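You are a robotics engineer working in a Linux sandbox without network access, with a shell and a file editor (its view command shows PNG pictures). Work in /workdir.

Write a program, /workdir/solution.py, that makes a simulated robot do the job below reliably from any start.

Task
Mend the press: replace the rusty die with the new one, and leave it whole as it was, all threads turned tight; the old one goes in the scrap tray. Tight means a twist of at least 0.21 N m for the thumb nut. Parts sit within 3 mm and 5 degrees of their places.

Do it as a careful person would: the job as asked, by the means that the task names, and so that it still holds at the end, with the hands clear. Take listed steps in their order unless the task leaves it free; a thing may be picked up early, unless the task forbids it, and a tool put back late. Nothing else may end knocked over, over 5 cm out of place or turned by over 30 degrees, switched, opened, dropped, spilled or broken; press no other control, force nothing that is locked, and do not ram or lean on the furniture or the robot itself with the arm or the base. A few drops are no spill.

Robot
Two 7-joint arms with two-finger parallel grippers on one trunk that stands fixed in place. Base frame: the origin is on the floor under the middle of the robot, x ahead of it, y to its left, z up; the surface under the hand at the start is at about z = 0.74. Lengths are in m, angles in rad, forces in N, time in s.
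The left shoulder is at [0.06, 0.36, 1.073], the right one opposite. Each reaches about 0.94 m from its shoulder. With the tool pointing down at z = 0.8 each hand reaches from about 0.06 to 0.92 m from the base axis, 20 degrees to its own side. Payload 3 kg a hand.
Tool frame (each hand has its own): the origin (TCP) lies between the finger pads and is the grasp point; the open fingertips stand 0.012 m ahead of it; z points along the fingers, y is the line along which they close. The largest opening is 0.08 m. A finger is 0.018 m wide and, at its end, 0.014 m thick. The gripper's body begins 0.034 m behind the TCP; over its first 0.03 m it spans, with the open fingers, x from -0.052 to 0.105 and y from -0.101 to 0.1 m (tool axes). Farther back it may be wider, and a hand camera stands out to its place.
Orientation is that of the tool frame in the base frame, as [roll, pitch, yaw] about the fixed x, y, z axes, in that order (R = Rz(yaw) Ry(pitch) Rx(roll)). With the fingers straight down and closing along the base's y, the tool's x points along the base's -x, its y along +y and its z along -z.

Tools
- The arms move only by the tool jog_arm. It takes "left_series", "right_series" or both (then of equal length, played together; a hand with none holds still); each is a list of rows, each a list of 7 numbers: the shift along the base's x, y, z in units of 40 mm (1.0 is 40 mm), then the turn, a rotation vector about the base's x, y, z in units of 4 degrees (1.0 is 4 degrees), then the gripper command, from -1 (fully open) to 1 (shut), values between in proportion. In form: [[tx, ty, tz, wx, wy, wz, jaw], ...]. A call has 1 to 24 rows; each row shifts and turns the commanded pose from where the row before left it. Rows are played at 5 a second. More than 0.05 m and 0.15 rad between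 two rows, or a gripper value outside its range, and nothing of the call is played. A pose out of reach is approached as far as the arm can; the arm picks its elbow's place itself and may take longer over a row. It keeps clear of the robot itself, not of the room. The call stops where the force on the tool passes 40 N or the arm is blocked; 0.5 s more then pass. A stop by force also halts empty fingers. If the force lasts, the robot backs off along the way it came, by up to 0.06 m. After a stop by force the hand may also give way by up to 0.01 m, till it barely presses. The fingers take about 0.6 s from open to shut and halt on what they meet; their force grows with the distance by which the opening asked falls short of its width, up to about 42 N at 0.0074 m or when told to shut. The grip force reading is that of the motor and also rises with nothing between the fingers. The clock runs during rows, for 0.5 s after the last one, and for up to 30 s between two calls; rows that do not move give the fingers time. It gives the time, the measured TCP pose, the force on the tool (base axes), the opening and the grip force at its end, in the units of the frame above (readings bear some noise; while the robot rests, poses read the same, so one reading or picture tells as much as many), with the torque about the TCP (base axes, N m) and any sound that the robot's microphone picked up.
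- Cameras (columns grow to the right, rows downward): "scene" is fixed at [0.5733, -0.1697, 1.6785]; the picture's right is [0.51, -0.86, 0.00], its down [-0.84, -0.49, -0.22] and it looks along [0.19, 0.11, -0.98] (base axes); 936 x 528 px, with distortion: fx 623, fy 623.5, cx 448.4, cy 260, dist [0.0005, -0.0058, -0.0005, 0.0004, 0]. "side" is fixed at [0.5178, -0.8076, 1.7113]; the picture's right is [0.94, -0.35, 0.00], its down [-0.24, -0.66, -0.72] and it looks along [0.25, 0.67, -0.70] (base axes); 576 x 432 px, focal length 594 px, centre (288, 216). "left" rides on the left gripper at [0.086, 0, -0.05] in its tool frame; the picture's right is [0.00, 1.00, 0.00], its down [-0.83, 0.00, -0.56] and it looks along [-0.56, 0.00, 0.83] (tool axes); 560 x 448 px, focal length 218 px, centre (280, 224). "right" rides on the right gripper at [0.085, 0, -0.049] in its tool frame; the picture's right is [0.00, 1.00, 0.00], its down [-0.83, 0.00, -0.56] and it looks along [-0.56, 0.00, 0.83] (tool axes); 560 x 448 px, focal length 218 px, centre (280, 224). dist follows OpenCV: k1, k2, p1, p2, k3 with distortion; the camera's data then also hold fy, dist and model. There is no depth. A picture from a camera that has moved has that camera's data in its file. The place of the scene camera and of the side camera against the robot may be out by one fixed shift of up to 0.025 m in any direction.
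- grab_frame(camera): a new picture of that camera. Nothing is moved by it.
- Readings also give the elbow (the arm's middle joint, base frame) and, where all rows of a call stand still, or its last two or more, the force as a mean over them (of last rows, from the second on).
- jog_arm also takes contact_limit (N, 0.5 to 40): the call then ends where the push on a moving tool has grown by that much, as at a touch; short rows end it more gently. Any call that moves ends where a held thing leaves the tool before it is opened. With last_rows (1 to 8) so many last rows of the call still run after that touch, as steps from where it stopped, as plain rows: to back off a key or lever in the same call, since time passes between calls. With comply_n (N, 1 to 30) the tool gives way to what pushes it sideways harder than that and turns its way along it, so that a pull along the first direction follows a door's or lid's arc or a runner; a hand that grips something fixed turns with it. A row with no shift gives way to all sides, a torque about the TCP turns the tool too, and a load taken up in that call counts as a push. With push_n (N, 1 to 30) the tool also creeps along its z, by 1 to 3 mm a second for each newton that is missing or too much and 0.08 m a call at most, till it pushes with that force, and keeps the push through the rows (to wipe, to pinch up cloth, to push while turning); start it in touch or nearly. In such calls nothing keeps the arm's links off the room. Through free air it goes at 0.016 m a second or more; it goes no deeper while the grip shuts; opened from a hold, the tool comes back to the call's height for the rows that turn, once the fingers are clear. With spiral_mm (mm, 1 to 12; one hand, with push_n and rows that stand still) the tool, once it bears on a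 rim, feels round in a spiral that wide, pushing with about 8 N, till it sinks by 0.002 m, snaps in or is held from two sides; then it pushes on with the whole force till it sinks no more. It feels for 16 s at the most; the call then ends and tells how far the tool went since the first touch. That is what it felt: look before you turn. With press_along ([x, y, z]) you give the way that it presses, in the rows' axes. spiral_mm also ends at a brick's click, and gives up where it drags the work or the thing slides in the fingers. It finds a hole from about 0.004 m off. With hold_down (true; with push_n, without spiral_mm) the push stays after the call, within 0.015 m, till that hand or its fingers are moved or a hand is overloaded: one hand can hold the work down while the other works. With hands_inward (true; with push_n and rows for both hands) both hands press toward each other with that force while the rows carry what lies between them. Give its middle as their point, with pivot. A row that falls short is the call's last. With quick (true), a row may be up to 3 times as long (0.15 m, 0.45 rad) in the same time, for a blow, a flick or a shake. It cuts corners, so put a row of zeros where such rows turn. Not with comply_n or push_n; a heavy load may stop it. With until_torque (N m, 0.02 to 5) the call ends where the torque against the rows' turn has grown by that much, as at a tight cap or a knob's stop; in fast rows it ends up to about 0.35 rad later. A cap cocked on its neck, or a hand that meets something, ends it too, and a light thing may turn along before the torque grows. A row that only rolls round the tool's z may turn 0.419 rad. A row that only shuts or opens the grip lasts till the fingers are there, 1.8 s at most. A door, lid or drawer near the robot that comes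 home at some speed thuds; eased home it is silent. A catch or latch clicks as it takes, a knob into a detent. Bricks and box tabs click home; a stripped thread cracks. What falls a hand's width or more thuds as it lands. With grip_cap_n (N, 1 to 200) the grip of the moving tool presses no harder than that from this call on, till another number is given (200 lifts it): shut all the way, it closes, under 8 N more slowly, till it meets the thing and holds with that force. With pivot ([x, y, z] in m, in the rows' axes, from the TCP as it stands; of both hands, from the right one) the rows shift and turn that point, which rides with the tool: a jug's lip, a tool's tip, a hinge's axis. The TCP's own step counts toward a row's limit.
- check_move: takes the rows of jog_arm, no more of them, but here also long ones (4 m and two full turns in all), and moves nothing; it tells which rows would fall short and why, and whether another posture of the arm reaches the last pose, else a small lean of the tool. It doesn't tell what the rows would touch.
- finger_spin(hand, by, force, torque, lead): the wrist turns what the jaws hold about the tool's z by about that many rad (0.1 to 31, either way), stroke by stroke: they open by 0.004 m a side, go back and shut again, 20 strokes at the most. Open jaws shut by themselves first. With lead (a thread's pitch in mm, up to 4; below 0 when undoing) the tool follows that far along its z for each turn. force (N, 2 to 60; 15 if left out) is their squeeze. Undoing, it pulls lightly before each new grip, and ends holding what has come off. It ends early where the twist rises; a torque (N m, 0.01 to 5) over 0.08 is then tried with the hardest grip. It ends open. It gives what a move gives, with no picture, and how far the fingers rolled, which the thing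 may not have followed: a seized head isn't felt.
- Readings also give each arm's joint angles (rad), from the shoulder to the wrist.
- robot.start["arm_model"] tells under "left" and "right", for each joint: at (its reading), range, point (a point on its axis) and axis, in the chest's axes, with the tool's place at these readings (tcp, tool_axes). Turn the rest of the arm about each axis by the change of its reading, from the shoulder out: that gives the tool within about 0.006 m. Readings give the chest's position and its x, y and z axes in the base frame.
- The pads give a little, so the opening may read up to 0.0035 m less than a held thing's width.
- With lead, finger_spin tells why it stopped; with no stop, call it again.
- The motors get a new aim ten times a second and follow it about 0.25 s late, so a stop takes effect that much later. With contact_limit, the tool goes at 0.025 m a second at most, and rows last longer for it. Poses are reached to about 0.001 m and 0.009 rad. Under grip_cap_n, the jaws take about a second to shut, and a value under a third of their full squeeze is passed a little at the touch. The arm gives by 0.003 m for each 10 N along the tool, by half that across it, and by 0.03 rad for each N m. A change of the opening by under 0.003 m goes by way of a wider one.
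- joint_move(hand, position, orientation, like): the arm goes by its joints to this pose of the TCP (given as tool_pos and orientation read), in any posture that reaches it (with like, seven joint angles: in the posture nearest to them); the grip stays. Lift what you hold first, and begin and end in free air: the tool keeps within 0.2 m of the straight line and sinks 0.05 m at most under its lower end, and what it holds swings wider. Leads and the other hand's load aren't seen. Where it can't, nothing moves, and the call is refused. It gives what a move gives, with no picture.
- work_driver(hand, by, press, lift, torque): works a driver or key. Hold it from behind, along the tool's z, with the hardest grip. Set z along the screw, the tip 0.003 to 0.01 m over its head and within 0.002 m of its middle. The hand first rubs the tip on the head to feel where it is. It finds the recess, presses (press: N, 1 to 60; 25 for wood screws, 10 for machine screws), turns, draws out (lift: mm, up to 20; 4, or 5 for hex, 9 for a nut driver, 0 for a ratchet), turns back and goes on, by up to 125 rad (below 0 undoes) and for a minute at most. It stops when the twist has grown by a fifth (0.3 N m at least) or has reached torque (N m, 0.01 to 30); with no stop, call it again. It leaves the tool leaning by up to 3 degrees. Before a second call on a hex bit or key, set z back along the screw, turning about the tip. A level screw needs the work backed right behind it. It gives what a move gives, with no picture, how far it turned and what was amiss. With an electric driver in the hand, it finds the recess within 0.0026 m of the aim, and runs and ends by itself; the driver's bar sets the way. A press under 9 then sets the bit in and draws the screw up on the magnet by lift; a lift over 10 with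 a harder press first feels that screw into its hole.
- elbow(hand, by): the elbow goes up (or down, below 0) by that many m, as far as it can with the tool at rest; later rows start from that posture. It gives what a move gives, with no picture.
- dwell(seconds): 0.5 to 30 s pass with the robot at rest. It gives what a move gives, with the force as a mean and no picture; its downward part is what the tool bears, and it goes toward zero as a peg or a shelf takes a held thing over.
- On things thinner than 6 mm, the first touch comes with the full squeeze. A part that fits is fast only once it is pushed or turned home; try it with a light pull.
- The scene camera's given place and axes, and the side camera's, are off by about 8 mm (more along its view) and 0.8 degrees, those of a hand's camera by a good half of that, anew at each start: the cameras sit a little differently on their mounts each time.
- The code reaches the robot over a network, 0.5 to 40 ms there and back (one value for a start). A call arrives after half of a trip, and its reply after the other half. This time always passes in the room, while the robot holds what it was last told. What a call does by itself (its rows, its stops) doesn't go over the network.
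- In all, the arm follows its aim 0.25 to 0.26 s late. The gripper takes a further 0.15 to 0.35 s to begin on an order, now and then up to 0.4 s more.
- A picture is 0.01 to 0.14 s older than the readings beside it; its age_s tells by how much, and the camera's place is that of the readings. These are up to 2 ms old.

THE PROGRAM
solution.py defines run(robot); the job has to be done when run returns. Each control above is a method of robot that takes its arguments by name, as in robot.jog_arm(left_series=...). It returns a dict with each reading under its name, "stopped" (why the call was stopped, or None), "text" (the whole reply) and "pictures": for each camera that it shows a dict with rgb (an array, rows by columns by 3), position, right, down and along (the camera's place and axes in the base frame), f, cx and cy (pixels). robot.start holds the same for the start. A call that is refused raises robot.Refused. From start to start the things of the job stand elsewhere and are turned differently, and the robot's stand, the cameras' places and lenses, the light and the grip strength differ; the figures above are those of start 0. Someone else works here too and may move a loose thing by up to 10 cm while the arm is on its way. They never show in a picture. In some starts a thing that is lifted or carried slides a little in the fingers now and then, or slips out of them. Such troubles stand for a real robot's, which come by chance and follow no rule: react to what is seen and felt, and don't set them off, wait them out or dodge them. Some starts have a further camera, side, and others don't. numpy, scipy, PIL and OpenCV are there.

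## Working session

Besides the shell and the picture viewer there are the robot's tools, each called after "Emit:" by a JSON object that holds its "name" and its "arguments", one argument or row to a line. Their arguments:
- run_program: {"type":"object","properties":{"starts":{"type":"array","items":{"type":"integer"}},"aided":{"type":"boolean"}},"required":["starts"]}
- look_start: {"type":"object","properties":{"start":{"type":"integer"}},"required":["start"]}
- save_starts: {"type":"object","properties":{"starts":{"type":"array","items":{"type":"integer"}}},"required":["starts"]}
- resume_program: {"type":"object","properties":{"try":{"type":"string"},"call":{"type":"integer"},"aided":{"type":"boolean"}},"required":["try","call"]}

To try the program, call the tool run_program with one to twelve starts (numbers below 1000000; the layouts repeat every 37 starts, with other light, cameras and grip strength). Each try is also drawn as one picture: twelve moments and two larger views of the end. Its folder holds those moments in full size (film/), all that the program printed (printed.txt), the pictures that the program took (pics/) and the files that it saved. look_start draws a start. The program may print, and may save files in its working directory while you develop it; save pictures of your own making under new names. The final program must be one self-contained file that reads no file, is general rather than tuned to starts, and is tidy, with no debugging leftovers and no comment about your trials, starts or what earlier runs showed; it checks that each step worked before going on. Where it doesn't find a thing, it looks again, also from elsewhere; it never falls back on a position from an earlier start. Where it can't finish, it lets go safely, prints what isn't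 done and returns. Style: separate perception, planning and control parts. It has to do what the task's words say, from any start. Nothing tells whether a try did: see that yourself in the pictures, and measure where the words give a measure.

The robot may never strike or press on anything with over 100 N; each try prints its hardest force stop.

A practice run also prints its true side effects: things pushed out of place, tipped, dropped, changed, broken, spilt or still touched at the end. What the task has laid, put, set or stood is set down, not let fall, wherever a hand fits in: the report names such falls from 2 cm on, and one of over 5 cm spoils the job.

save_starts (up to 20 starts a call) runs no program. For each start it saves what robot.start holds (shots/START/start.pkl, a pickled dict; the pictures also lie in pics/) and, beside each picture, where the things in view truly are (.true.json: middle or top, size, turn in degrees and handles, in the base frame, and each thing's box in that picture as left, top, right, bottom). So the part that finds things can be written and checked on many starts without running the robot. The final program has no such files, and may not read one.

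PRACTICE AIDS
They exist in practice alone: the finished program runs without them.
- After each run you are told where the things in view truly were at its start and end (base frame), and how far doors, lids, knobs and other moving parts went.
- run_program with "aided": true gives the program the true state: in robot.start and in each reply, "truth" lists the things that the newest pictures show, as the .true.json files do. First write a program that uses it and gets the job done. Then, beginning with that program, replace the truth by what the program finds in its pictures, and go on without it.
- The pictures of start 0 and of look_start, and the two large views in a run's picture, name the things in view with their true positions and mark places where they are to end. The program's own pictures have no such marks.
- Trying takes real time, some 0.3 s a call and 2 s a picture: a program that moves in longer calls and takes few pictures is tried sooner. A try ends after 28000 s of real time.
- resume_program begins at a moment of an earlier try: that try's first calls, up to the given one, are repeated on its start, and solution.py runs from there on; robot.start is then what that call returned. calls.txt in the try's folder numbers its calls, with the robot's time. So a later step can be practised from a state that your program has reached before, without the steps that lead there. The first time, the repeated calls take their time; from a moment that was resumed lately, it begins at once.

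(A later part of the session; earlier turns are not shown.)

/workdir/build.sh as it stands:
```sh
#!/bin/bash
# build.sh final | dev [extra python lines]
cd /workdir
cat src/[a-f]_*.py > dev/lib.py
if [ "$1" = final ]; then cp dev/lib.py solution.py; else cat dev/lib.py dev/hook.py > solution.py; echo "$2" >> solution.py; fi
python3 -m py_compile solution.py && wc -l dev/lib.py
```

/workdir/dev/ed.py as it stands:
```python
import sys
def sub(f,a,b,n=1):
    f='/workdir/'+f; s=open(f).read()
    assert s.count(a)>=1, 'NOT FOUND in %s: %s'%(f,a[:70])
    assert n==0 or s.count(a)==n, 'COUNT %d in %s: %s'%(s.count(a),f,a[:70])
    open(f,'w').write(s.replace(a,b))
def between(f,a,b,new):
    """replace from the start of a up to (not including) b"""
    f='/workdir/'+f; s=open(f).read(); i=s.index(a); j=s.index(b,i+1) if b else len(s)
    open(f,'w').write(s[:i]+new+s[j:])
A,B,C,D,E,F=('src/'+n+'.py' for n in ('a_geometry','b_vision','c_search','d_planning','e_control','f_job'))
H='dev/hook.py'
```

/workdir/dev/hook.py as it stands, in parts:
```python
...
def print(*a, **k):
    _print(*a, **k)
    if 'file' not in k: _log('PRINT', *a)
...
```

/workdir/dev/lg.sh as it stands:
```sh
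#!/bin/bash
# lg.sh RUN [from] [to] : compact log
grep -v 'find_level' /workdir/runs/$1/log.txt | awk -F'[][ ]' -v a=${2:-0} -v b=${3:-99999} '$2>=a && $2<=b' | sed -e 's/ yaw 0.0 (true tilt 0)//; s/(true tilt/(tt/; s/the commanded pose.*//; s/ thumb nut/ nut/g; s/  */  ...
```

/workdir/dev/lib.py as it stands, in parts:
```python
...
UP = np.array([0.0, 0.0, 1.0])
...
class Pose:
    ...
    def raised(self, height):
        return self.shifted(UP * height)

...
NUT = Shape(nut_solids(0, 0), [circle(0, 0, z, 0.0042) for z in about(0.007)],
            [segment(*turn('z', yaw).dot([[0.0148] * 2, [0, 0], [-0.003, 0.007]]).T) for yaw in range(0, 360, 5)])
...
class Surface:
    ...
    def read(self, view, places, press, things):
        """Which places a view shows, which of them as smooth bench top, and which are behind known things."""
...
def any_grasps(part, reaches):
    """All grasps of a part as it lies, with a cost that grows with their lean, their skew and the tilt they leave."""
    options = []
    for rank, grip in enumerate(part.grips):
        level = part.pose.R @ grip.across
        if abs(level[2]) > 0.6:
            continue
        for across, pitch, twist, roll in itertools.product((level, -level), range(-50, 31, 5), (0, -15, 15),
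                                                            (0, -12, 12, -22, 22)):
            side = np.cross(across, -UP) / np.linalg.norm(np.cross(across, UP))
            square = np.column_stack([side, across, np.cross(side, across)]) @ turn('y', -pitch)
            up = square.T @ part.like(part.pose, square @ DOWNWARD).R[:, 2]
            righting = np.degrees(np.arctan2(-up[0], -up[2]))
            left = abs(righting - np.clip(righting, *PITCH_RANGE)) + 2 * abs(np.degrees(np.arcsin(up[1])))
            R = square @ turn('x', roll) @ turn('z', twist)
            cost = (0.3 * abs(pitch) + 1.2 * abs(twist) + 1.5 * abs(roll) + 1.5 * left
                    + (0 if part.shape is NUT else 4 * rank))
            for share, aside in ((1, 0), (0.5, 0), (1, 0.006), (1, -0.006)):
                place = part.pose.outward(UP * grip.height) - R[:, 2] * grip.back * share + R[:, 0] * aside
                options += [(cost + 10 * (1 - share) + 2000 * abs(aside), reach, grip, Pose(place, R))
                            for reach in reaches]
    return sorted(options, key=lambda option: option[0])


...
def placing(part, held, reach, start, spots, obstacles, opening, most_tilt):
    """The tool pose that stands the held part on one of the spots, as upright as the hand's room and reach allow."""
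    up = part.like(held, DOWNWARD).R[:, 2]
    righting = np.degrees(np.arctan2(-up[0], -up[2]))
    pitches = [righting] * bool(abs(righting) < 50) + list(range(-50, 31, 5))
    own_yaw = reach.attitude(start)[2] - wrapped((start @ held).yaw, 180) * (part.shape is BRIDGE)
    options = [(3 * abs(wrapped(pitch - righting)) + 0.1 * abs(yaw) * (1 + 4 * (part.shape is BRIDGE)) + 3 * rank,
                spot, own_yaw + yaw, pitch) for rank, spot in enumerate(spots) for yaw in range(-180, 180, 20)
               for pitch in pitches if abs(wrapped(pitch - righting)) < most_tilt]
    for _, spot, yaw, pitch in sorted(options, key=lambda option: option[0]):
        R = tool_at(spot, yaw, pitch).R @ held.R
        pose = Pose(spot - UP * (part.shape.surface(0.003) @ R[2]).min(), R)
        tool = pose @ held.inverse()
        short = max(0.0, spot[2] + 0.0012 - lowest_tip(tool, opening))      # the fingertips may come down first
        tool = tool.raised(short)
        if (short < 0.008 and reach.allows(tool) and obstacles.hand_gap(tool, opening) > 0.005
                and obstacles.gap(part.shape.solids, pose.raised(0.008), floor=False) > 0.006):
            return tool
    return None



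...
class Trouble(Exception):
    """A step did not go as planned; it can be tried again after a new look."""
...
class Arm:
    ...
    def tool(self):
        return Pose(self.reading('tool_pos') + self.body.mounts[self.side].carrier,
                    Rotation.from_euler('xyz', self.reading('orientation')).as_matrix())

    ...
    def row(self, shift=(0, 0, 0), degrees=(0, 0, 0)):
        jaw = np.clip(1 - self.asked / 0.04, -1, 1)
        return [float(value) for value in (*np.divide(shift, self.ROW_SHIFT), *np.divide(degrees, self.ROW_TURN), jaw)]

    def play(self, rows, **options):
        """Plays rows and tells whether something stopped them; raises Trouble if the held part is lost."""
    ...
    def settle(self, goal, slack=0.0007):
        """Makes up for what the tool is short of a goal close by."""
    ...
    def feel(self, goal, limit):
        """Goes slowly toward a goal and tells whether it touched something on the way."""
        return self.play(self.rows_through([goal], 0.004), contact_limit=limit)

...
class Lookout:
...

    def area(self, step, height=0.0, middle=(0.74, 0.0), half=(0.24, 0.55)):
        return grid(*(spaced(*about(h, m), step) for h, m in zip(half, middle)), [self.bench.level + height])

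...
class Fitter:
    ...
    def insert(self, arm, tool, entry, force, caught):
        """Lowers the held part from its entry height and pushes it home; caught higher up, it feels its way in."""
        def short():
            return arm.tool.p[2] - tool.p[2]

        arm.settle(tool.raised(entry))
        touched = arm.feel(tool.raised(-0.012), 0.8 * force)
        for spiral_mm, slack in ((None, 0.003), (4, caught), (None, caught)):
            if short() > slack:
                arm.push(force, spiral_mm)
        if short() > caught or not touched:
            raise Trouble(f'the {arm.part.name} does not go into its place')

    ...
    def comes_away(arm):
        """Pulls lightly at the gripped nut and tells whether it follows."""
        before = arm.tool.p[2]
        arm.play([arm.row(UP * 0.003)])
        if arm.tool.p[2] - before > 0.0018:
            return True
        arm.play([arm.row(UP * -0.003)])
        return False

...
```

```bash
cd /workdir && dev/lg.sh 026_start36 230 480 | cut -c1-150 | head -60
```

```text
[233 466s] recognise new die [231, 233] 0.58/0.38 [0.7683 0.0853 0.7658] yaw -0.1 tilt 0.0 ERR [0.3 0.3 0.8] yaw -0.1 (tt 0) (6.9s)
[233 466s] ===== put_back ['bridge'] real 524
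[235 474s] confirm bridge 0.70 gap 0.9 mm 0.6 deg [0.698 0.3904 0.7731] yaw -0.5 tilt 0.0 ERR [-0. 0.4 0.1] yaw -0.5 (tt 0)
[243 486s] find_held bridge 0.49 d [0. -0.6 2.7] ang 0.1 [0.7677 0.0831 0.864 ] yaw -0.3 tilt 0.4 ERR [-0.3 0.1 2. ] yaw -0.3 (tt 0) (0.6s)
[250 495s] confirm bridge 0.71 gap 0.3 mm 0.0 deg [0.7681 0.0842 0.8071] yaw -0.2 tilt 0.0 ERR [0.1 0.2 0.1] yaw -0.2 (tt 0)
[250 495s] ===== fasten ['right nut'] real 546
[252 497s] confirm right nut 0.60 gap 1.7 mm 0.0 deg [0.6964 -0.0822 0.7471] yaw -0.1 tilt 0.0 ERR [0.4 -0.2 0.1]
[257 504s] STRESS drop right nut
[258 508s] PRINT Trouble: the right nut slipped out of the fingers.
[265 523s] recognise right nut [263, 265] 0.70/0.42 [0.7361 -0.0559 0.7471] yaw -142.3 tilt 180.0 ERR [0.1 0.1 0.1] yaw 0.0 (tt 180) (4.3s)
[265 523s] best_any_grasp right nut right w 0.030 att [14. -6. 67.] room 0.0207 spare 0.085 (4.3s)
[267 531s] confirm right nut 0.62 gap 0.7 mm 0.0 deg [0.7358 -0.0553 0.7471] yaw -0.1 tilt 180.0 ERR [-0.2 0.7 0.1] yaw 0.0 (tt 180)
[274 539s] placing right nut [0.6924 -0.0763 0.7625] att [-27. -42. 147.] tilt 115 
[276 543s] find_held right nut 0.57 d [0. -1.1 0.7] ang 0.0 [0.6988 -0.0782 0.7878] yaw 176.3 tilt 115.0 ERR [-1.2 0.8 -2.2] yaw 0.0 (tt 115) 
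[284 552s] recognise right nut [282, 284] 0.68/0.37 [0.713 -0.0891 0.7471] yaw -155.1 tilt 180.0 ERR [0. -0.1 0.1] yaw 0.0 (tt 180) (6.6s)
[284 552s] best_any_grasp right nut left w 0.030 att [6. -14. 22.] room 0.0280 spare 0.026 (3.6s)
[287 565s] confirm right nut 0.60 gap 0.2 mm 0.0 deg [0.713 -0.0889 0.7471] yaw -0.1 tilt 180.0 ERR [-0. 0.1 0.1] yaw 0.0 (tt 180)
[291 571s] placing right nut [0.692 -0.078 0.7617] att [-16. -48. -198.] tilt 115 
[294 578s] find_held right nut 0.51 d [-0.2 1.6 -1.9] ang 0.0 [0.6963 -0.0785 0.7876] yaw 146.9 tilt 114.7 ERR [0.3 -0.5 2.6] yaw 0.0 (tt 115) 
[294 578s] placing right nut [0.694 -0.0771 0.7607] att [-15. -48. -198.] tilt 115 
[305 598s] recognise right nut [303, 305] 0.59/0.38 [0.71 -0.0831 0.7471] yaw -151.9 tilt 180.0 ERR [-0. -0.1 0.1] yaw 0.0 (tt 180) (5.8s)
[305 598s] best_any_grasp right nut left w 0.030 att [6. -14. 22.] room 0.0280 spare 0.032 (1.4s)
[308 611s] confirm right nut 0.57 gap 0.5 mm 0.0 deg [0.7099 -0.0836 0.7471] yaw -0.1 tilt 180.0 ERR [-0.1 -0.6 0.1] yaw 0.0 (tt 180)
[313 618s] placing right nut [0.6922 -0.0781 0.7623] att [-15. -48. -198.] tilt 115 
[316 625s] find_held right nut 0.53 d [-3. 1.6 -0.7] ang 0.0 [0.6946 -0.0817 0.7842] yaw 147.1 tilt 115.7 ERR [-0.4 -0.7 -0.8] yaw 0.0 (tt 116) 
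[316 625s] placing right nut [0.695 -0.0774 0.7642] att [-15. -48. -198.] tilt 115 
[327 645s] recognise right nut [325, 327] 0.61/0.39 [0.7166 -0.0796 0.7471] yaw -146.2 tilt 180.0 ERR [-0.4 0.4 0.1] yaw 0.0 (tt 180) (3.9s)
[327 645s] best_any_grasp right nut left w 0.030 att [6. -14. 22.] room 0.0280 spare 0.029 (1.3s)
[330 658s] confirm right nut 0.60 gap 0.2 mm 0.0 deg [0.7167 -0.0794 0.7471] yaw -0.1 tilt 180.0 ERR [-0.3 0.6 0.1] yaw 0.0 (tt 180)
[334 664s] placing right nut [0.6922 -0.0781 0.7619] att [-15. -48. -198.] tilt 115 
[337 671s] find_held right nut 0.55 d [-1.9 1.1 -0.6] ang 0.0 [0.6964 -0.0799 0.787 ] yaw 147.1 tilt 115.2 ERR [0.4 0.1 -0. ] yaw 0.0 (tt 115) 
[337 671s] placing right nut [0.6941 -0.0776 0.7629] att [-15. -48. -197.] tilt 115 
[348 691s] recognise right nut [346, 348] 0.60/0.40 [0.7099 -0.0897 0.7471] yaw -125.7 tilt 180.0 ERR [-0.1 0.3 0.1] yaw 0.0 (tt 180) (2.9s)
[348 691s] best_any_grasp right nut left w 0.030 att [6. -14. 22.] room 0.0280 spare 0.028 (1.7s)
[351 704s] confirm right nut 0.58 gap 0.3 mm 0.0 deg [0.7101 -0.0896 0.7471] yaw -0.1 tilt 180.0 ERR [0.1 0.4 0.1] yaw 0.0 (tt 180)
[357 712s] placing right nut [0.6921 -0.078 0.7621] att [-16. -47. -198.] tilt 115 
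[360 719s] find_held right nut 0.53 d [-0.9 1.3 -0.9] ang 0.0 [0.696 -0.0809 0.7875] yaw 147.4 tilt 115.1 ERR [-0. 0.1 1.5] yaw 0.0 (tt 115) 
[364 724s] PRINT Trouble: the right nut does not come to stand upright.
[371 738s] recognise right nut [369, 371] 0.59/0.40 [0.7068 -0.087 0.7471] yaw -119.9 tilt 180.0 ERR [-0.2 -0. 0.1] yaw 0.0 (tt 180) (2.8s)
[371 738s] best_any_grasp right nut left w 0.030 att [6. -14. 22.] room 0.0280 spare 0.032 (1.5s)
[374 752s] confirm right nut 0.58 gap 0.2 mm 0.0 deg [0.707 -0.0871 0.7471] yaw -0.1 tilt 180.0 ERR [-0. -0.1 0.1] yaw 0.0 (tt 180)
[380 758s] placing right nut [0.6917 -0.0779 0.7611] att [-15. -48. -198.] tilt 115 
[383 766s] find_held right nut 0.53 d [-2.8 0.9 -0.3] ang 0.0 [0.6939 -0.0788 0.7858] yaw 147.5 tilt 115.4 ERR [-0.1 0.2 -0.2] yaw 0.0 (tt 115) 
[383 766s] placing right nut [0.6938 -0.0777 0.763 ] att [-15. -48. -198.] tilt 115 
[394 786s] recognise right nut [392, 394] 0.59/0.39 [0.718 -0.0852 0.7471] yaw -124.9 tilt 180.0 ERR [-0. -0.2 0.1] yaw 0.0 (tt 180) (3.6s)
[394 786s] best_any_grasp right nut left w 0.030 att [6. -14. 22.] room 0.0280 spare 0.024 (2.2s)
[397 800s] confirm right nut 0.60 gap 0.5 mm 0.0 deg [0.7177 -0.0855 0.7471] yaw -0.1 tilt 180.0 ERR [-0.3 -0.5 0.1] yaw 0.0 (tt 180)
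[403 806s] placing right nut [0.692 -0.078 0.7618] att [-16. -47. -198.] tilt 115 
[406 814s] find_held right nut 0.54 d [-1.6 1.2 -1. ] ang 0.0 [0.6949 -0.081 0.7869] yaw 146.9 tilt 115.4 ERR [-0.1 0. 0.9] yaw 0.0 (tt 115) 
[406 814s] placing right nut [0.6941 -0.0775 0.7623] att [-15. -48. -198.] tilt 115 
[417 833s] recognise right nut [415, 417] 0.60/0.39 [0.7091 -0.0762 0.7471] yaw -151.6 tilt 180.0 ERR [0.1 -0.2 0.1] yaw 0.0 (tt 180) (6.5s)
[417 833s] best_any_grasp right nut left w 0.030 att [6. -14. 22.] room 0.0277 spare 0.037 (2.4s)
[420 847s] confirm right nut 0.59 gap 0.4 mm 0.0 deg [0.7089 -0.0758 0.7471] yaw -0.1 tilt 180.0 ERR [-0.1 0.2 0.1] yaw 0.0 (tt 180)
[424 853s] placing right nut [0.6918 -0.078 0.7613] att [-15. -48. -198.] tilt 115 
[427 860s] find_held right nut 0.52 d [-2. 1. -0.8] ang 0.0 [0.6943 -0.0809 0.7859] yaw 147.4 tilt 114.5 ERR [0.3 0.1 0.9] yaw 0.0 (tt 114) 
[427 860s] placing right nut [0.6939 -0.0776 0.7623] att [-15. -48. -197.] tilt 115 
[438 880s] recognise right nut [436, 438] 0.58/0.38 [0.7219 -0.0873 0.7471] yaw -146.1 tilt 180.0 ERR [-0.1 -0.3 0.1] yaw 0.0 (tt 180) (3.3s)
[438 880s] best_any_grasp right nut left w 0.030 att [6. -14. 22.] room 0.0280 spare 0.020 (3.0s)
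[441 893s] confirm right nut 0.61 gap 0.4 mm 0.0 deg [0.7215 -0.0873 0.7471] yaw -0.1 tilt 180.0 ERR [-0.5 -0.3 0.1] yaw 0.0 (tt 180)
[445 899s] placing right nut [0.6915 -0.0779 0.7618] att [-15. -48. -198.] tilt 115 
```

```bash
cd /workdir && cat > dev/t16.py <<'EOF'
import glob,re,numpy as np
rows=[]
for f in sorted(glob.glob('/workdir/runs/02[3-6]*/moves.txt')):
    L=open(f).read().split('\n')
    for a,b,c in zip(L,L[1:],L[2:]):
        if 'quick' in a and re.match(r'\[\d+ [\d.]+\] jog_arm [lr] 1  \[',b):
            va=[np.array(x.split(),float) for x in re.findall(r'\[([-\d. e]+)\]',a)[1:4]]; vb=[np.array(x.split(),float) for x in re.findall(r'\[([-\d. e]+)\]',b)[1:4]]
            op=float(b.split('] ')[4].split()[0])
            if op<0.033: rows.append((f.split('/')[-2],a.split()[0],'until' in a,(vb[0][2]-va[0][2])*1000,va[1][2],vb[1][2],va[0][2]))
R=np.array([r[3:] for r in rows])
import collections
H=collections.Counter((round(r[3]*2)/2, round(r[5]/2)*2) for r in rows)
for k in sorted(H): print(k,H[k],end='; ')
print()
for r in rows:
    if '026_start60' in r[0]: print(r[0],r[1],r[2],np.round(r[3:],4))
EOF
python3 dev/t16.py
```

```text
Traceback (most recent call last):
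  File "/workdir/dev/t16.py", line 9, in <module>
    if op<0.033: rows.append((f.split('/')[-2],a.split()[0],'until' in a,(vb[0][2]-va[0][2])*1000,va[1][2],vb[1][2],va[0][2]))
                                                                          ~~^^^
IndexError: list index out of range
```

```bash
cd /workdir && grep -A2 quick runs/026_start60/moves.txt | sed -n 30,42p | cut -c1-200
```

```text
[68 167.9] jog_arm r 1  [0.7683, -0.0736, 0.834] [-2.6, -0.7, -0.3] [0.01, 0.04, -0.01] 0.0298 17.0 q 0.0 1.1 0.6 1.1 -0.6 1.1 -3.0 
[69 169.2] jog_arm r 1 {'grip_cap_n': 40} [0.7683, -0.0736, 0.8343] [-4.3, -0.9, 0.0] [-0.04, 0.04, 0.0] 0.0291 34.8 q 0.0 1.1 0.6 1.1 -0.6 1.1 -3.0 
--
[85 200.1] jog_arm l 12 {'quick': True} [0.7674, 0.0415, 0.8249] [7.2, -5.6, 0.3] [0.01, 0.04, 0.03] 0.0287 24.2 q 0.4 1.0 0.0 1.1 -0.0 1.0 1.7 
[86 201.6] jog_arm l 1  [0.7675, 0.0415, 0.8249] [0.0, 0.6, 0.1] [-0.01, 0.0, -0.01] 0.0408 0.0 q 0.4 1.0 0.0 1.1 -0.0 1.0 1.7 
[87 204.5] jog_arm l 12  [0.7659, 0.044, 0.8246] [-0.4, -0.7, 0.0] [0.01, -0.01, 0.0] 0.0408 0.0 q 0.0 1.2 0.7 1.0 -0.7 1.1 -3.0 
--
[89 209.0] jog_arm l 12 {'quick': True} [0.768, 0.0426, 0.8252] [8.5, -4.0, 0.9] [-0.06, 0.04, 0.05] 0.0288 17.5 q 0.4 1.0 -0.0 1.1 0.0 1.0 1.7 
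[90 210.6] jog_arm l 1  [0.768, 0.0426, 0.8252] [-0.2, 0.6, -0.6] [0.0, 0.02, -0.01] 0.0405 0.1 q 0.4 1.0 -0.0 1.1 0.0 1.0 1.7 
[91 213.6] jog_arm l 12  [0.7662, 0.0445, 0.8254] [-0.3, -0.1, 0.2] [-0.01, -0.02, 0.04] 0.0405 0.1 q 0.0 1.2 0.7 1.0 -0.7 1.1 -3.0 
--
[93 218.1] jog_arm l 12 {'quick': True} [0.7678, 0.0424, 0.8266] [7.5, -6.1, -0.4] [-0.05, -0.03, 0.03] 0.0288 17.0 q 0.4 1.0 -0.0 1.1 0.0 1.0 1.6 
[94 219.6] jog_arm l 1  [0.7679, 0.0424, 0.8266] [0.1, 0.0, 0.6] [-0.02, -0.01, 0.03] 0.0406 0.1 q 0.4 1.0 -0.0 1.1 0.0 1.0 1.7 
```

```bash
cd /workdir && sed -i "s/np.array(x.split(),float) for x in re.findall(r'\\\\\[(\[-\\\\d. e\]+)\\\\\]',\([ab]\))\[1:4\]/np.array(x.split(','),float) for x in re.findall(r'\\\\[([-\\\\d., e]+)\\\\]',\1)[1:4]/g" dev/t16.py && python3 dev/t16.py
```

```text
(0.0, -10) 3; (0.0, -8) 5; (0.0, -6) 49; (0.0, -4) 47; (0.0, -2) 14; (0.0, 0) 17; (0.5, -4) 1; (0.5, -2) 1; (1.0, -4) 2; (1.0, -2) 2; (1.5, -4) 4; (1.5, -2) 5; (1.5, 0) 4; (2.0, -2) 6; (2.0, 0) 3; (2.5, -2) 11; (2.5, 0) 7; (3.0, -2) 8; (3.0, 0) 5; (3.5, -2) 2; (3.5, 0) 4; (4.0, 0) 2; 
026_start60 [54 False [ 0.     -2.3    -6.3     0.8298]
026_start60 [61 False [ 0.     -1.2    -5.5     0.8306]
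026_start60 [67 False [ 3.    -0.9   -0.3    0.831]
026_start60 [109 False [ 0.     -0.8    -6.9     0.8285]
026_start60 [116 False [ 0.     -1.8    -4.1     0.8301]
026_start60 [123 False [ 0.      0.2    -6.4     0.8312]
026_start60 [129 False [ 1.3    -0.1    -3.8     0.8329]
026_start60 [135 False [ 1.3     0.9    -2.4     0.8342]
026_start60 [142 False [ 1.1    -0.6    -4.3     0.8338]
026_start60 [149 False [ 1.6    -0.4    -3.      0.8331]
026_start60 [155 False [ 0.7    -2.     -4.1     0.8348]
026_start60 [162 False [ 1.3    -0.6    -1.      0.8336]
026_start60 [176 False [ 1.5    -0.2    -2.1     0.8333]
026_start60 [182 False [ 1.4    -0.6    -3.2     0.8343]
026_start60 [189 False [ 1.3    -0.1    -2.9     0.8339]
026_start60 [196 False [ 1.6    -0.2    -1.3     0.8335]
026_start60 [202 False [ 2.6    0.2   -1.2    0.834]
026_start60 [345 True [ 0.      0.2    -4.1     0.8292]
026_start60 [416 True [ 0.1    -0.1    -2.5     0.8309]
```

```bash
cd /workdir && cat > /tmp/e4.py <<'EOF'
import sys; sys.path.insert(0,'/workdir/dev')
from ed import *
sub(F,"arm.play([arm.row(UP * 0.003)])","arm.play([arm.row(UP * 0.005)])")
sub(F,"arm.play([arm.row(UP * -0.003)])","arm.play([arm.row(UP * -0.005)])")
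sub(F,'''        arm.settle(tool.raised(entry))
        touched =''','''        if short() > entry + 0.01 and arm.feel(tool.raised(entry), force):
            raise Trouble(f'something is in the way of the {arm.part.name}')
        arm.settle(tool.raised(entry))
        touched =''')
sub(F,"half=(0.24, 0.55)","half=(0.24, 0.6)")
sub(D,'''            cost = (0.3 * abs(pitch) + 1.2 * abs(twist) + 1.5 * abs(roll) + 1.5 * left
                    + (0 if part.shape is NUT else 4 * rank))
            for share, aside in ((1, 0), (0.5, 0), (1, 0.006), (1, -0.006)):''','''            cost = (0.3 * abs(pitch) + 1.2 * abs(twist) + 1.5 * abs(roll) + 1.5 * left
                    + (2.5 * max(0, left - 100) if part.shape is NUT else 4 * rank))
            for share, aside in ((1, 0), (0.5, 0), (1.2, 0), (1, 0.006), (1, -0.006)):''')
sub(D,"cost + 10 * (1 - share) + 2000","cost + 10 * abs(1 - share) + 2000")
sub(D,"list(range(-50, 31, 5))\n    own_yaw","list(range(-52, 31, 4))\n    own_yaw")
EOF
python3 /tmp/e4.py && ./build.sh dev "RESUME='/workdir/runs/026_start42/state0270.pkl'; STAGES=[7]"; cat dev/t12.py; wc -l ev/new_rec.txt
```

```text
2014 dev/lib.py
import sys,pickle,time; sys.path.insert(0,'/workdir/dev')
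from lib import *
np.set_printoptions(precision=4,suppress=True)
def bench_of(f):
    st=pickle.load(open(f,'rb')); b=Bench(); b.level=st['level']
    b.surface=Surface.__new__(Surface); b.surface.__dict__.update(st['surface']); b.surface.level=b.level
    b.surface.__dict__.setdefault('inland', ndimage.distance_transform_edt(np.cumsum(b.surface.open, 0) > 0) * 0.005 + 0.015)
    for t in [b.press,b.tray,b.block,*b.nuts,b.bridge,b.rusty_die,b.new_die]:
        if t.name in st['things']: p,R,t.sure=st['things'][t.name]; t.pose=Pose(p,R)
    return b
if __name__=='__main__':
  R=[Reach('left'),Reach('right')]
  b=bench_of('/workdir/runs/020_start28/state0182.pkl'); b.new_die.pose=Pose([0.9218,-0.1156,0.7528],turn('z',-33))
  b2=bench_of('/workdir/runs/020_start5/state0266.pkl'); print(b2.nuts[0].pose.p,b2.nuts[0].pose.tilt, b2.nuts[0].pose.R[:,2])
  for b,p in ((b,b.new_die),(b2,b2.nuts[0])):
    t=time.time(); r=dragging(p,R,b.obstacles(p)); print(time.time()-t)
    if r: print(r[0].side,r[1].p,r[0].attitude(r[1]),r[0].spare(r[1]),r[2].p-r[1].p)
  import glob
  for f in sorted(glob.glob('/workdir/runs/020_start*/state002*.pkl')):
    b=bench_of(f)
    if b.surface is None: continue
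    s=''
    for p in (*b.nuts,b.bridge):
        r=min(R,key=lambda r:np.linalg.norm(r.shoulder-p.pose.p))
        sp=free_spots(p,b,[r,r],p.pose.p,[]); p.pose=Pose(sp[0]-UP*p.shape.low[2]); s+=' %s'%(sp[0]-b.press.pose.p*[0,1,0])[:2].round(2)
    p=b.new_die; sp=free_spots(p,b,R,p.pose.p,[])
    print(f[14:26],b.press.pose.p.round(2),s,'handover',sp[0].round(2) if sp else None)
29 ev/new_rec.txt
```

Emit:
{"name": "resume_program", "arguments": {
  "try": "026_start42",
  "call": 270,
  "aided": true
}}

```text
start 42: the program ran to its end; ended at 673 s after 103 calls; force stops 0; side effects: none; picture: runs/028_start42/film.png
truly, at the start (base frame, m): new die middle [0.862, 0.002, 0.753], turned 91.0 degrees; punch bridge middle [0.768, -0.065, 0.807], turned -90.0 degrees; thumb nut middle [0.768, -0.007, 0.815], turned -90.0 degrees; thumb nut middle [0.768, -0.123, 0.815], turned -90.0 degrees; rusty die middle [0.768, -0.065, 0.765], turned -90.0 degrees; former scrap top [0.828, 0.205, 0.744], turned -90.0 degrees; scrap tray middle [0.828, 0.205, 0.756], turned -90.0 degrees; kitting block middle [0.818, -0.315, 0.749], turned -90.0 degrees
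truly, at the end (base frame, m): new die middle [0.768, -0.065, 0.765], turned 90.0 degrees; punch bridge middle [0.768, -0.066, 0.807], turned -90.0 degrees; thumb nut middle [0.712, 0.06, 0.747], turned 175.0 degrees; thumb nut middle [0.768, -0.123, 0.815], turned 23.0 degrees; rusty die middle [0.828, 0.205, 0.757], turned -90.0 degrees; former scrap top [0.828, 0.205, 0.744], turned -90.0 degrees; kitting block middle [0.818, -0.315, 0.749], turned -90.0 degrees
Done: the new die is in, both nuts are tight, and the rusty die is in the scrap tray.
```

```bash
cd /workdir && dev/lg.sh 028_start42 | cut -c1-150; cat ev/new_rec.txt | grep -c BAD; grep 'BAD\|NONE' ev/new_rec.txt
```

```text
[0 508s] ===== fasten ['right nut'] real 0
[0 508s] best_any_grasp right nut right w 0.030 att [9. -23. 22.] room 0.0075 spare 0.163 (1.7s)
[2 512s] confirm right nut 0.57 gap 0.3 mm 0.0 deg [0.7494 -0.2721 0.7473] yaw -0.0 tilt 180.0 ERR [-0.6 -0.1 0.3] yaw 0.0 (tt 180)
[7 519s] placing right nut [0.7193 -0.2776 0.7632] att [51. 11. -78.] tilt 103 
[9 524s] find_held right nut 0.54 d [-1.1 -0.3 -1. ] ang 0.0 [0.7178 -0.2699 0.7849] yaw -93.3 tilt 102.7 ERR [-0.2 -0.9 -0.1] yaw 0.0 (tt 103) 
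[17 532s] recognise right nut [15, 17] 0.61/0.49 [0.707 -0.277 0.7551] yaw -165.9 tilt 90.0 ERR [-1. -0. 0.1] yaw 0.0 (tt 90) (2.6s)
[17 532s] best_any_grasp right nut right w 0.030 att [-24. -5. -76.] room 0.0150 spare 0.139 (0.7s)
[19 537s] confirm right nut 0.52 gap 0.3 mm 1.8 deg [0.7073 -0.2771 0.7551] yaw 1.8 tilt 90.0 ERR [-0.7 -0.1 0.1] yaw 0.0 (tt 90)
[23 543s] placing right nut [0.7097 -0.2767 0.7566] att [42. 12. -74.] tilt 21 
[25 546s] find_held right nut 0.68 d [0. -0.4 -0.5] ang 0.9 [0.7083 -0.2701 0.7795] yaw 1.5 tilt 20.0 ERR [0.3 -0.1 -0.5] yaw 0.0 (tt 21) 
[33 555s] recognise right nut [31, 33] 0.51/0.37 [0.7076 -0.2745 0.7473] yaw -7.6 tilt 0.0 ERR [-0.4 -0.5 0.3] (3.4s)
[35 560s] confirm right nut 0.65 gap 0.5 mm 0.0 deg [0.7081 -0.2745 0.7473] yaw -0.0 tilt 0.0 ERR [0.1 -0.5 0.3]
[43 570s] find_held right nut 0.54 d [0. -0.7 -1.1] ang 0.0 [0.7661 -0.1229 0.8403] yaw -29.7 tilt 0.4 ERR [-0.9 0.1 1.3] 
[102 669s] confirm right nut 0.58 gap 0.3 mm 0.0 deg [0.768 -0.1235 0.8153] yaw -0.0 tilt 0.0 ERR [-0. -0.5 0.3]
[102 669s] PRINT Done: the new die is in, both nuts are tight, and the rusty die is in the scrap tray.
[103 673s] END real 113
13
026/63/q0255_rec             thumb nut 2 0.26/0.25 err [  73.7 -247.9   21.3] tilt 180/0  3.2s BAD
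026/63/q0261_rec             thumb nut 3 0.25/0.15 err [ 108.3 -249.8   95.9] tilt 172/0  5.3s BAD
026/63/q0387_rec             thumb nut 2 0.25/0.21 err [-12.4 112.1   5.9] tilt 66/0  4.9s BAD
026/63/q0393_rec             thumb nut 3 0.29/0.25 err [ 12.1 119.4   1.2] tilt 21/0  5.6s BAD
026/63/q0401_rec             thumb nut 3 0.34/0.33 err [-45.1  77.4 -56.2] tilt 180/0 [0.29] 9.2s BAD
026/63/q0405_rec             thumb nut 2 0.28/0.14 err [ 33.8  93.2 -46.7] tilt 0/0  4.8s BAD
026/63/q0412_rec             thumb nut 3 0.26/0.22 err [ 23.  249.5 -64.2] tilt 0/0  5.7s BAD
026/63/q0422_rec             thumb nut 5 0.18/0.17 err [ -1.4 113.7   0.1] tilt 0/0  10.7s BAD
026/63/q0427_rec             thumb nut 2 0.22/0.19 err [ 28.2 114.8  -0.2] tilt 180/0  4.3s BAD
026/63/q0436_rec             thumb nut 3 0.28/0.28 err [-49.4  82.  -56.2] tilt 0/0 [0.28] 8.0s BAD
026/63/q0440_rec             thumb nut 2 0.21/0.21 err [ 58.  110.8 -57.4] tilt 111/0  4.3s BAD
026/63/q0445_rec             thumb nut 2 0.30/0.25 err [ 20.3 398.5 -64.2] tilt 0/0  4.3s BAD
026/63/q0451_rec             thumb nut 3 0.23/0.19 err [  5.3 356.3 -57.2] tilt 83/0  5.0s BAD
```

```bash
cd /workdir && sleep 60; wc -l ev/new_rec.txt; pgrep -f evalq | wc -l; grep 'BAD\|NONE' ev/new_rec.txt | grep -v /63/; ./build.sh dev "STRESS=0.35"
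```

```text
232 ev/new_rec.txt
0
2014 dev/lib.py
```

Emit:
{"name": "run_program", "arguments": {
  "starts": [74,75,76,77,78,79,80,81,82,83,84,85],
  "aided": true
}}

```text
start 74: the program ran to its end; ended at 776 s after 450 calls; force stops 0; side effects: none; picture: runs/029_start74/film.png
truly, at the start (base frame, m): new die middle [0.838, -0.216, 0.758], turned -125.0 degrees; punch bridge middle [0.768, -0.115, 0.807], turned -90.0 degrees; thumb nut middle [0.768, -0.057, 0.815], turned -90.0 degrees; thumb nut middle [0.768, -0.173, 0.815], turned -90.0 degrees; rusty die middle [0.768, -0.115, 0.765], turned -90.0 degrees; former scrap top [0.828, 0.155, 0.744], turned -90.0 degrees; scrap tray middle [0.828, 0.155, 0.756], turned -90.0 degrees
truly, at the end (base frame, m): new die middle [0.768, -0.115, 0.765], turned -90.0 degrees; punch bridge middle [0.768, -0.115, 0.807], turned -90.0 degrees; thumb nut middle [0.768, -0.057, 0.815], turned -104.0 degrees; thumb nut middle [0.768, -0.173, 0.815], turned -99.0 degrees; rusty die middle [0.828, 0.156, 0.757], turned -90.0 degrees; former scrap top [0.828, 0.155, 0.744], turned -90.0 degrees; kitting block middle [0.818, -0.365, 0.749], turned -90.0 degrees
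Trouble: the bridge slipped out of the fingers.
Trouble: the left thumb nut slipped out of the fingers.
Done: the new die is in, both nuts are tight, and the rusty die is in the scrap tray.

start 75: the program ran to its end; ended at 654 s after 364 calls; force stops 0; side effects: none; picture: runs/029_start75/film.png
truly, at the start (base frame, m): new die middle [0.699, -0.163, 0.753], turned 63.0 degrees; punch bridge middle [0.768, -0.015, 0.807], turned -90.0 degrees; thumb nut middle [0.768, 0.043, 0.815], turned -90.0 degrees; thumb nut middle [0.768, -0.073, 0.815], turned -90.0 degrees; rusty die middle [0.768, -0.015, 0.765], turned -90.0 degrees; former scrap top [0.828, 0.255, 0.744], turned -90.0 degrees; kitting block middle [0.818, -0.265, 0.749], turned -90.0 degrees; scrap tray middle [0.828, 0.255, 0.756], turned -90.0 degrees
truly, at the end (base frame, m): new die middle [0.768, -0.016, 0.765], turned 90.0 degrees; punch bridge middle [0.768, -0.015, 0.807], turned -90.0 degrees; thumb nut middle [0.768, 0.043, 0.815], turned -48.0 degrees; thumb nut middle [0.768, -0.073, 0.815], turned -8.0 degrees; rusty die middle [0.826, 0.257, 0.757], turned -90.0 degrees; former scrap top [0.828, 0.255, 0.744], turned -90.0 degrees
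Trouble: the left thumb nut slipped out of the fingers.
Done: the new die is in, both nuts are tight, and the rusty die is in the scrap tray.

start 76: the program ran to its end; ended at 726 s after 372 calls; force stops 0; side effects: none; picture: runs/029_start76/film.png
truly, at the start (base frame, m): new die middle [0.742, -0.233, 0.771], turned -89.0 degrees; punch bridge middle [0.768, 0.035, 0.807], turned -90.0 degrees; thumb nut middle [0.768, 0.093, 0.815], turned -90.0 degrees; thumb nut middle [0.768, -0.023, 0.815], turned -90.0 degrees; rusty die middle [0.768, 0.035, 0.765], turned -90.0 degrees; former scrap top [0.828, 0.305, 0.744], turned -90.0 degrees; scrap tray middle [0.828, 0.305, 0.756], turned -90.0 degrees; kitting block middle [0.767, -0.196, 0.749], turned -98.0 degrees
truly, at the end (base frame, m): new die middle [0.768, 0.035, 0.765], turned -90.0 degrees; punch bridge middle [0.768, 0.035, 0.807], turned 90.0 degrees; thumb nut middle [0.768, 0.093, 0.815], turned -118.0 degrees; thumb nut middle [0.768, -0.023, 0.815], turned -50.0 degrees; rusty die middle [0.827, 0.305, 0.757], turned -90.0 degrees; former scrap top [0.828, 0.305, 0.744], turned -90.0 degrees; scrap tray middle [0.828, 0.305, 0.756], turned -90.0 degrees
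Trouble: the new die slipped out of the fingers.
Trouble: the bridge slipped out of the fingers.
Done: the new die is in, both nuts are tight, and the rusty die is in the scrap tray.

start 77: the program ran to its end; ended at 482 s after 304 calls; force stops 0; side effects: none; picture: runs/029_start77/film.png
truly, at the start (base frame, m): new die middle [0.726, -0.265, 0.753], turned -34.0 degrees; punch bridge middle [0.768, -0.115, 0.807], turned -90.0 degrees; thumb nut middle [0.768, -0.057, 0.815], turned -90.0 degrees; thumb nut middle [0.768, -0.173, 0.815], turned -90.0 degrees; rusty die middle [0.768, -0.115, 0.765], turned -90.0 degrees; former scrap top [0.828, 0.155, 0.744], turned -90.0 degrees; kitting block middle [0.818, -0.365, 0.749], turned -90.0 degrees
truly, at the end (base frame, m): new die middle [0.723, -0.271, 0.753], turned -50.0 degrees; punch bridge middle [0.708, -0.42, 0.773], turned -90.0 degrees; thumb nut middle [0.697, 0.07, 0.747], turned -17.0 degrees; thumb nut middle [0.776, -0.253, 0.747], turned -32.0 degrees; rusty die middle [0.677, -0.1, 0.753], turned -89.0 degrees; former scrap top [0.828, 0.155, 0.744], turned -90.0 degrees; kitting block middle [0.818, -0.365, 0.749], turned -90.0 degrees
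Trouble: the right thumb nut slipped out of the fingers.
Stopped, because the same stage went wrong again and again. Not done: put the rusty die in the scrap tray; fit the new die; put the bridge back; screw the right thumb nut on tight; screw the left thumb nut on tight.

start 78: the program ran to its end; ended at 772 s after 392 calls; force stops 1, the hardest at 40 N; side effects: none; picture: runs/029_start78/film.png
truly, at the start (base frame, m): new die middle [0.676, -0.063, 0.753], turned 25.0 degrees; punch bridge middle [0.768, 0.035, 0.807], turned -90.0 degrees; thumb nut middle [0.768, 0.093, 0.815], turned -90.0 degrees; thumb nut middle [0.768, -0.023, 0.815], turned -90.0 degrees; rusty die middle [0.768, 0.035, 0.765], turned -90.0 degrees; former scrap top [0.828, 0.305, 0.744], turned -90.0 degrees; kitting block middle [0.818, -0.215, 0.749], turned -90.0 degrees
truly, at the end (base frame, m): new die middle [0.768, 0.035, 0.765], turned -90.0 degrees; punch bridge middle [0.768, 0.035, 0.807], turned -90.0 degrees; thumb nut middle [0.768, 0.093, 0.815], turned -31.0 degrees; thumb nut middle [0.768, -0.023, 0.815], turned -61.0 degrees; rusty die middle [0.827, 0.304, 0.757], turned -70.0 degrees; former scrap top [0.829, 0.305, 0.744], turned -90.0 degrees; scrap tray middle [0.829, 0.305, 0.756], turned -90.0 degrees
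Trouble: the right thumb nut slipped out of the fingers.
Trouble: the bridge slipped out of the fingers.
Trouble: the left arm was stopped on its way.
Trouble: the new die slipped out of the fingers.
Done: the new die is in, both nuts are tight, and the rusty die is in the scrap tray.

start 79: the program ran to its end; ended at 1754 s after 1095 calls; force stops 0; side effects: none; picture: runs/029_start79/film.png
truly, at the start (base frame, m): new die middle [0.862, 0.002, 0.753], turned 91.0 degrees; punch bridge middle [0.768, -0.065, 0.807], turned -90.0 degrees; thumb nut middle [0.768, -0.007, 0.815], turned -90.0 degrees; thumb nut middle [0.768, -0.123, 0.815], turned -90.0 degrees; rusty die middle [0.768, -0.065, 0.765], turned -90.0 degrees; former scrap top [0.828, 0.205, 0.744], turned -90.0 degrees; kitting block middle [0.818, -0.315, 0.749], turned -90.0 degrees
truly, at the end (base frame, m): new die middle [0.768, -0.066, 0.765], turned 90.0 degrees; punch bridge middle [0.768, -0.065, 0.807], turned -90.0 degrees; thumb nut middle [0.768, -0.007, 0.815], turned -82.0 degrees; thumb nut middle [0.768, -0.123, 0.815], turned -113.0 degrees; rusty die middle [0.827, 0.206, 0.757], turned -88.0 degrees; former scrap top [0.828, 0.205, 0.744], turned -90.0 degrees; kitting block middle [0.818, -0.315, 0.749], turned -90.0 degrees
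Trouble: the left thumb nut slipped out of the fingers.
Trouble: the rusty die slipped out of the fingers.
Trouble: the new die slipped out of the fingers.
Trouble: the new die slipped out of the fingers.
Trouble: the new die does not come to stand upright.
Trouble: the new die does not come to stand upright.
Trouble: the new die slipped out of the fingers.
Trouble: the new die does not come to stand upright.
Trouble: the new die does not come to stand upright.
Trouble: the new die does not come to stand upright.
Trouble: the new die does not come to stand upright.
Trouble: the new die does not come to stand upright.
Trouble: the new die slipped out of the fingers.
Done: the new die is in, both nuts are tight, and the rusty die is in the scrap tray.

start 80: the program ran to its end; ended at 733 s after 412 calls; force stops 0; side effects: none; picture: runs/029_start80/film.png
truly, at the start (base frame, m): new die middle [0.876, -0.146, 0.753], turned 53.0 degrees; punch bridge middle [0.768, -0.115, 0.807], turned -90.0 degrees; thumb nut middle [0.768, -0.057, 0.815], turned -90.0 degrees; thumb nut middle [0.768, -0.173, 0.815], turned -90.0 degrees; rusty die middle [0.768, -0.115, 0.765], turned -90.0 degrees; former scrap top [0.828, 0.155, 0.744], turned -90.0 degrees; scrap tray middle [0.828, 0.155, 0.756], turned -90.0 degrees
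truly, at the end (base frame, m): new die middle [0.768, -0.115, 0.765], turned 90.0 degrees; punch bridge middle [0.768, -0.115, 0.807], turned -90.0 degrees; thumb nut middle [0.768, -0.057, 0.815], turned -82.0 degrees; thumb nut middle [0.768, -0.173, 0.815], turned -23.0 degrees; rusty die middle [0.827, 0.154, 0.757], turned -90.0 degrees; former scrap top [0.828, 0.155, 0.744], turned -90.0 degrees; kitting block middle [0.818, -0.365, 0.749], turned -90.0 degrees
Trouble: the right thumb nut slipped out of the fingers.
Trouble: the bridge slipped out of the fingers.
Trouble: the rusty die slipped out of the fingers.
Done: the new die is in, both nuts are tight, and the rusty die is in the scrap tray.

start 81: the program ran to its end; ended at 682 s after 369 calls; force stops 0; side effects: none; picture: runs/029_start81/film.png
truly, at the start (base frame, m): new die middle [0.693, -0.142, 0.753], turned 30.0 degrees; punch bridge middle [0.768, 0.035, 0.807], turned -90.0 degrees; thumb nut middle [0.768, 0.093, 0.815], turned -90.0 degrees; thumb nut middle [0.768, -0.023, 0.815], turned -90.0 degrees; rusty die middle [0.768, 0.035, 0.765], turned -90.0 degrees; former scrap top [0.828, 0.305, 0.744], turned -90.0 degrees; kitting block middle [0.818, -0.215, 0.749], turned -90.0 degrees
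truly, at the end (base frame, m): new die middle [0.768, 0.034, 0.765], turned -90.0 degrees; punch bridge middle [0.768, 0.035, 0.807], turned -90.0 degrees; thumb nut middle [0.768, 0.093, 0.815], turned -50.0 degrees; thumb nut middle [0.768, -0.023, 0.815], turned -58.0 degrees; rusty die middle [0.828, 0.306, 0.757], turned -91.0 degrees; former scrap top [0.828, 0.305, 0.744], turned -90.0 degrees; scrap tray middle [0.828, 0.305, 0.756], turned -90.0 degrees
Trouble: the rusty die slipped out of the fingers.
Done: the new die is in, both nuts are tight, and the rusty die is in the scrap tray.

start 82: the program ran to its end; ended at 821 s after 427 calls; force stops 0; side effects: none; picture: runs/029_start82/film.png
truly, at the start (base frame, m): new die middle [0.8, -0.148, 0.753], turned 13.0 degrees; punch bridge middle [0.768, -0.015, 0.807], turned -90.0 degrees; thumb nut middle [0.768, 0.043, 0.815], turned -90.0 degrees; thumb nut middle [0.768, -0.073, 0.815], turned -90.0 degrees; rusty die middle [0.768, -0.015, 0.765], turned -90.0 degrees; former scrap top [0.828, 0.255, 0.744], turned -90.0 degrees; kitting block middle [0.818, -0.265, 0.749], turned -90.0 degrees
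truly, at the end (base frame, m): new die middle [0.768, -0.016, 0.765], turned 90.0 degrees; punch bridge middle [0.768, -0.015, 0.807], turned -90.0 degrees; thumb nut middle [0.768, 0.043, 0.815], turned -10.0 degrees; thumb nut middle [0.768, -0.073, 0.815], turned -35.0 degrees; rusty die middle [0.827, 0.257, 0.757], turned -129.0 degrees; former scrap top [0.828, 0.255, 0.744], turned -90.0 degrees
Trouble: the bridge slipped out of the fingers.
Trouble: the rusty die slipped out of the fingers.
Trouble: the new die slipped out of the fingers.
Trouble: the new die slipped out of the fingers.
Done: the new die is in, both nuts are tight, and the rusty die is in the scrap tray.

start 83: the program ran to its end; ended at 778 s after 390 calls; force stops 0; side effects: none; picture: runs/029_start83/film.png
truly, at the start (base frame, m): new die middle [0.671, -0.03, 0.753], turned -122.0 degrees; punch bridge middle [0.768, 0.035, 0.807], turned -90.0 degrees; thumb nut middle [0.768, 0.093, 0.815], turned -90.0 degrees; thumb nut middle [0.768, -0.023, 0.815], turned -90.0 degrees; rusty die middle [0.768, 0.035, 0.765], turned -90.0 degrees; former scrap top [0.828, 0.305, 0.744], turned -90.0 degrees
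truly, at the end (base frame, m): new die middle [0.768, 0.034, 0.765], turned 90.0 degrees; punch bridge middle [0.768, 0.035, 0.807], turned -90.0 degrees; thumb nut middle [0.768, 0.093, 0.815], turned -8.0 degrees; thumb nut middle [0.768, -0.023, 0.815], turned -23.0 degrees; rusty die middle [0.827, 0.305, 0.757], turned -90.0 degrees; former scrap top [0.828, 0.305, 0.744], turned -90.0 degrees; scrap tray middle [0.828, 0.305, 0.756], turned -90.0 degrees
Trouble: the bridge slipped out of the fingers.
Trouble: the bridge slipped out of the fingers.
Trouble: the new die slipped out of the fingers.
Done: the new die is in, both nuts are tight, and the rusty die is in the scrap tray.

start 84: the program ran to its end; ended at 702 s after 359 calls; force stops 0; side effects: none; picture: runs/029_start84/film.png
truly, at the start (base frame, m): new die middle [0.718, -0.231, 0.753], turned -98.0 degrees; punch bridge middle [0.768, -0.065, 0.807], turned -90.0 degrees; thumb nut middle [0.768, -0.007, 0.815], turned -90.0 degrees; thumb nut middle [0.768, -0.123, 0.815], turned -90.0 degrees; rusty die middle [0.768, -0.065, 0.765], turned -90.0 degrees; former scrap top [0.828, 0.205, 0.744], turned -90.0 degrees; kitting block middle [0.818, -0.315, 0.749], turned -90.0 degrees
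truly, at the end (base frame, m): new die middle [0.768, -0.066, 0.765], turned -90.0 degrees; punch bridge middle [0.768, -0.065, 0.807], turned -90.0 degrees; thumb nut middle [0.768, -0.007, 0.815], turned -13.0 degrees; thumb nut middle [0.768, -0.123, 0.815], turned -81.0 degrees; rusty die middle [0.829, 0.207, 0.757], turned -90.0 degrees; former scrap top [0.828, 0.205, 0.744], turned -90.0 degrees; kitting block middle [0.818, -0.315, 0.749], turned -90.0 degrees
Trouble: the left thumb nut slipped out of the fingers.
Trouble: the rusty die slipped out of the fingers.
Trouble: the bridge slipped out of the fingers.
Done: the new die is in, both nuts are tight, and the rusty die is in the scrap tray.

start 85: the program ran to its end; ended at 747 s after 419 calls; force stops 0; side effects: none; picture: runs/029_start85/film.png
truly, at the start (base frame, m): new die middle [0.746, -0.08, 0.753], turned -129.0 degrees; punch bridge middle [0.768, 0.085, 0.807], turned -90.0 degrees; thumb nut middle [0.768, 0.143, 0.815], turned -90.0 degrees; thumb nut middle [0.768, 0.027, 0.815], turned -90.0 degrees; rusty die middle [0.768, 0.085, 0.765], turned -90.0 degrees; former scrap top [0.828, 0.355, 0.744], turned -90.0 degrees; kitting block middle [0.818, -0.165, 0.749], turned -90.0 degrees; scrap tray middle [0.828, 0.355, 0.756], turned -90.0 degrees
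truly, at the end (base frame, m): new die middle [0.768, 0.085, 0.765], turned 90.0 degrees; punch bridge middle [0.768, 0.085, 0.807], turned -90.0 degrees; thumb nut middle [0.768, 0.143, 0.815], turned -95.0 degrees; thumb nut middle [0.768, 0.027, 0.815], turned -154.0 degrees; rusty die middle [0.829, 0.355, 0.757], turned -90.0 degrees; former scrap top [0.828, 0.355, 0.744], turned -90.0 degrees; scrap tray middle [0.828, 0.355, 0.756], turned -90.0 degrees
Trouble: the right thumb nut slipped out of the fingers.
Done: the new die is in, both nuts are tight, and the rusty die is in the scrap tray.
```

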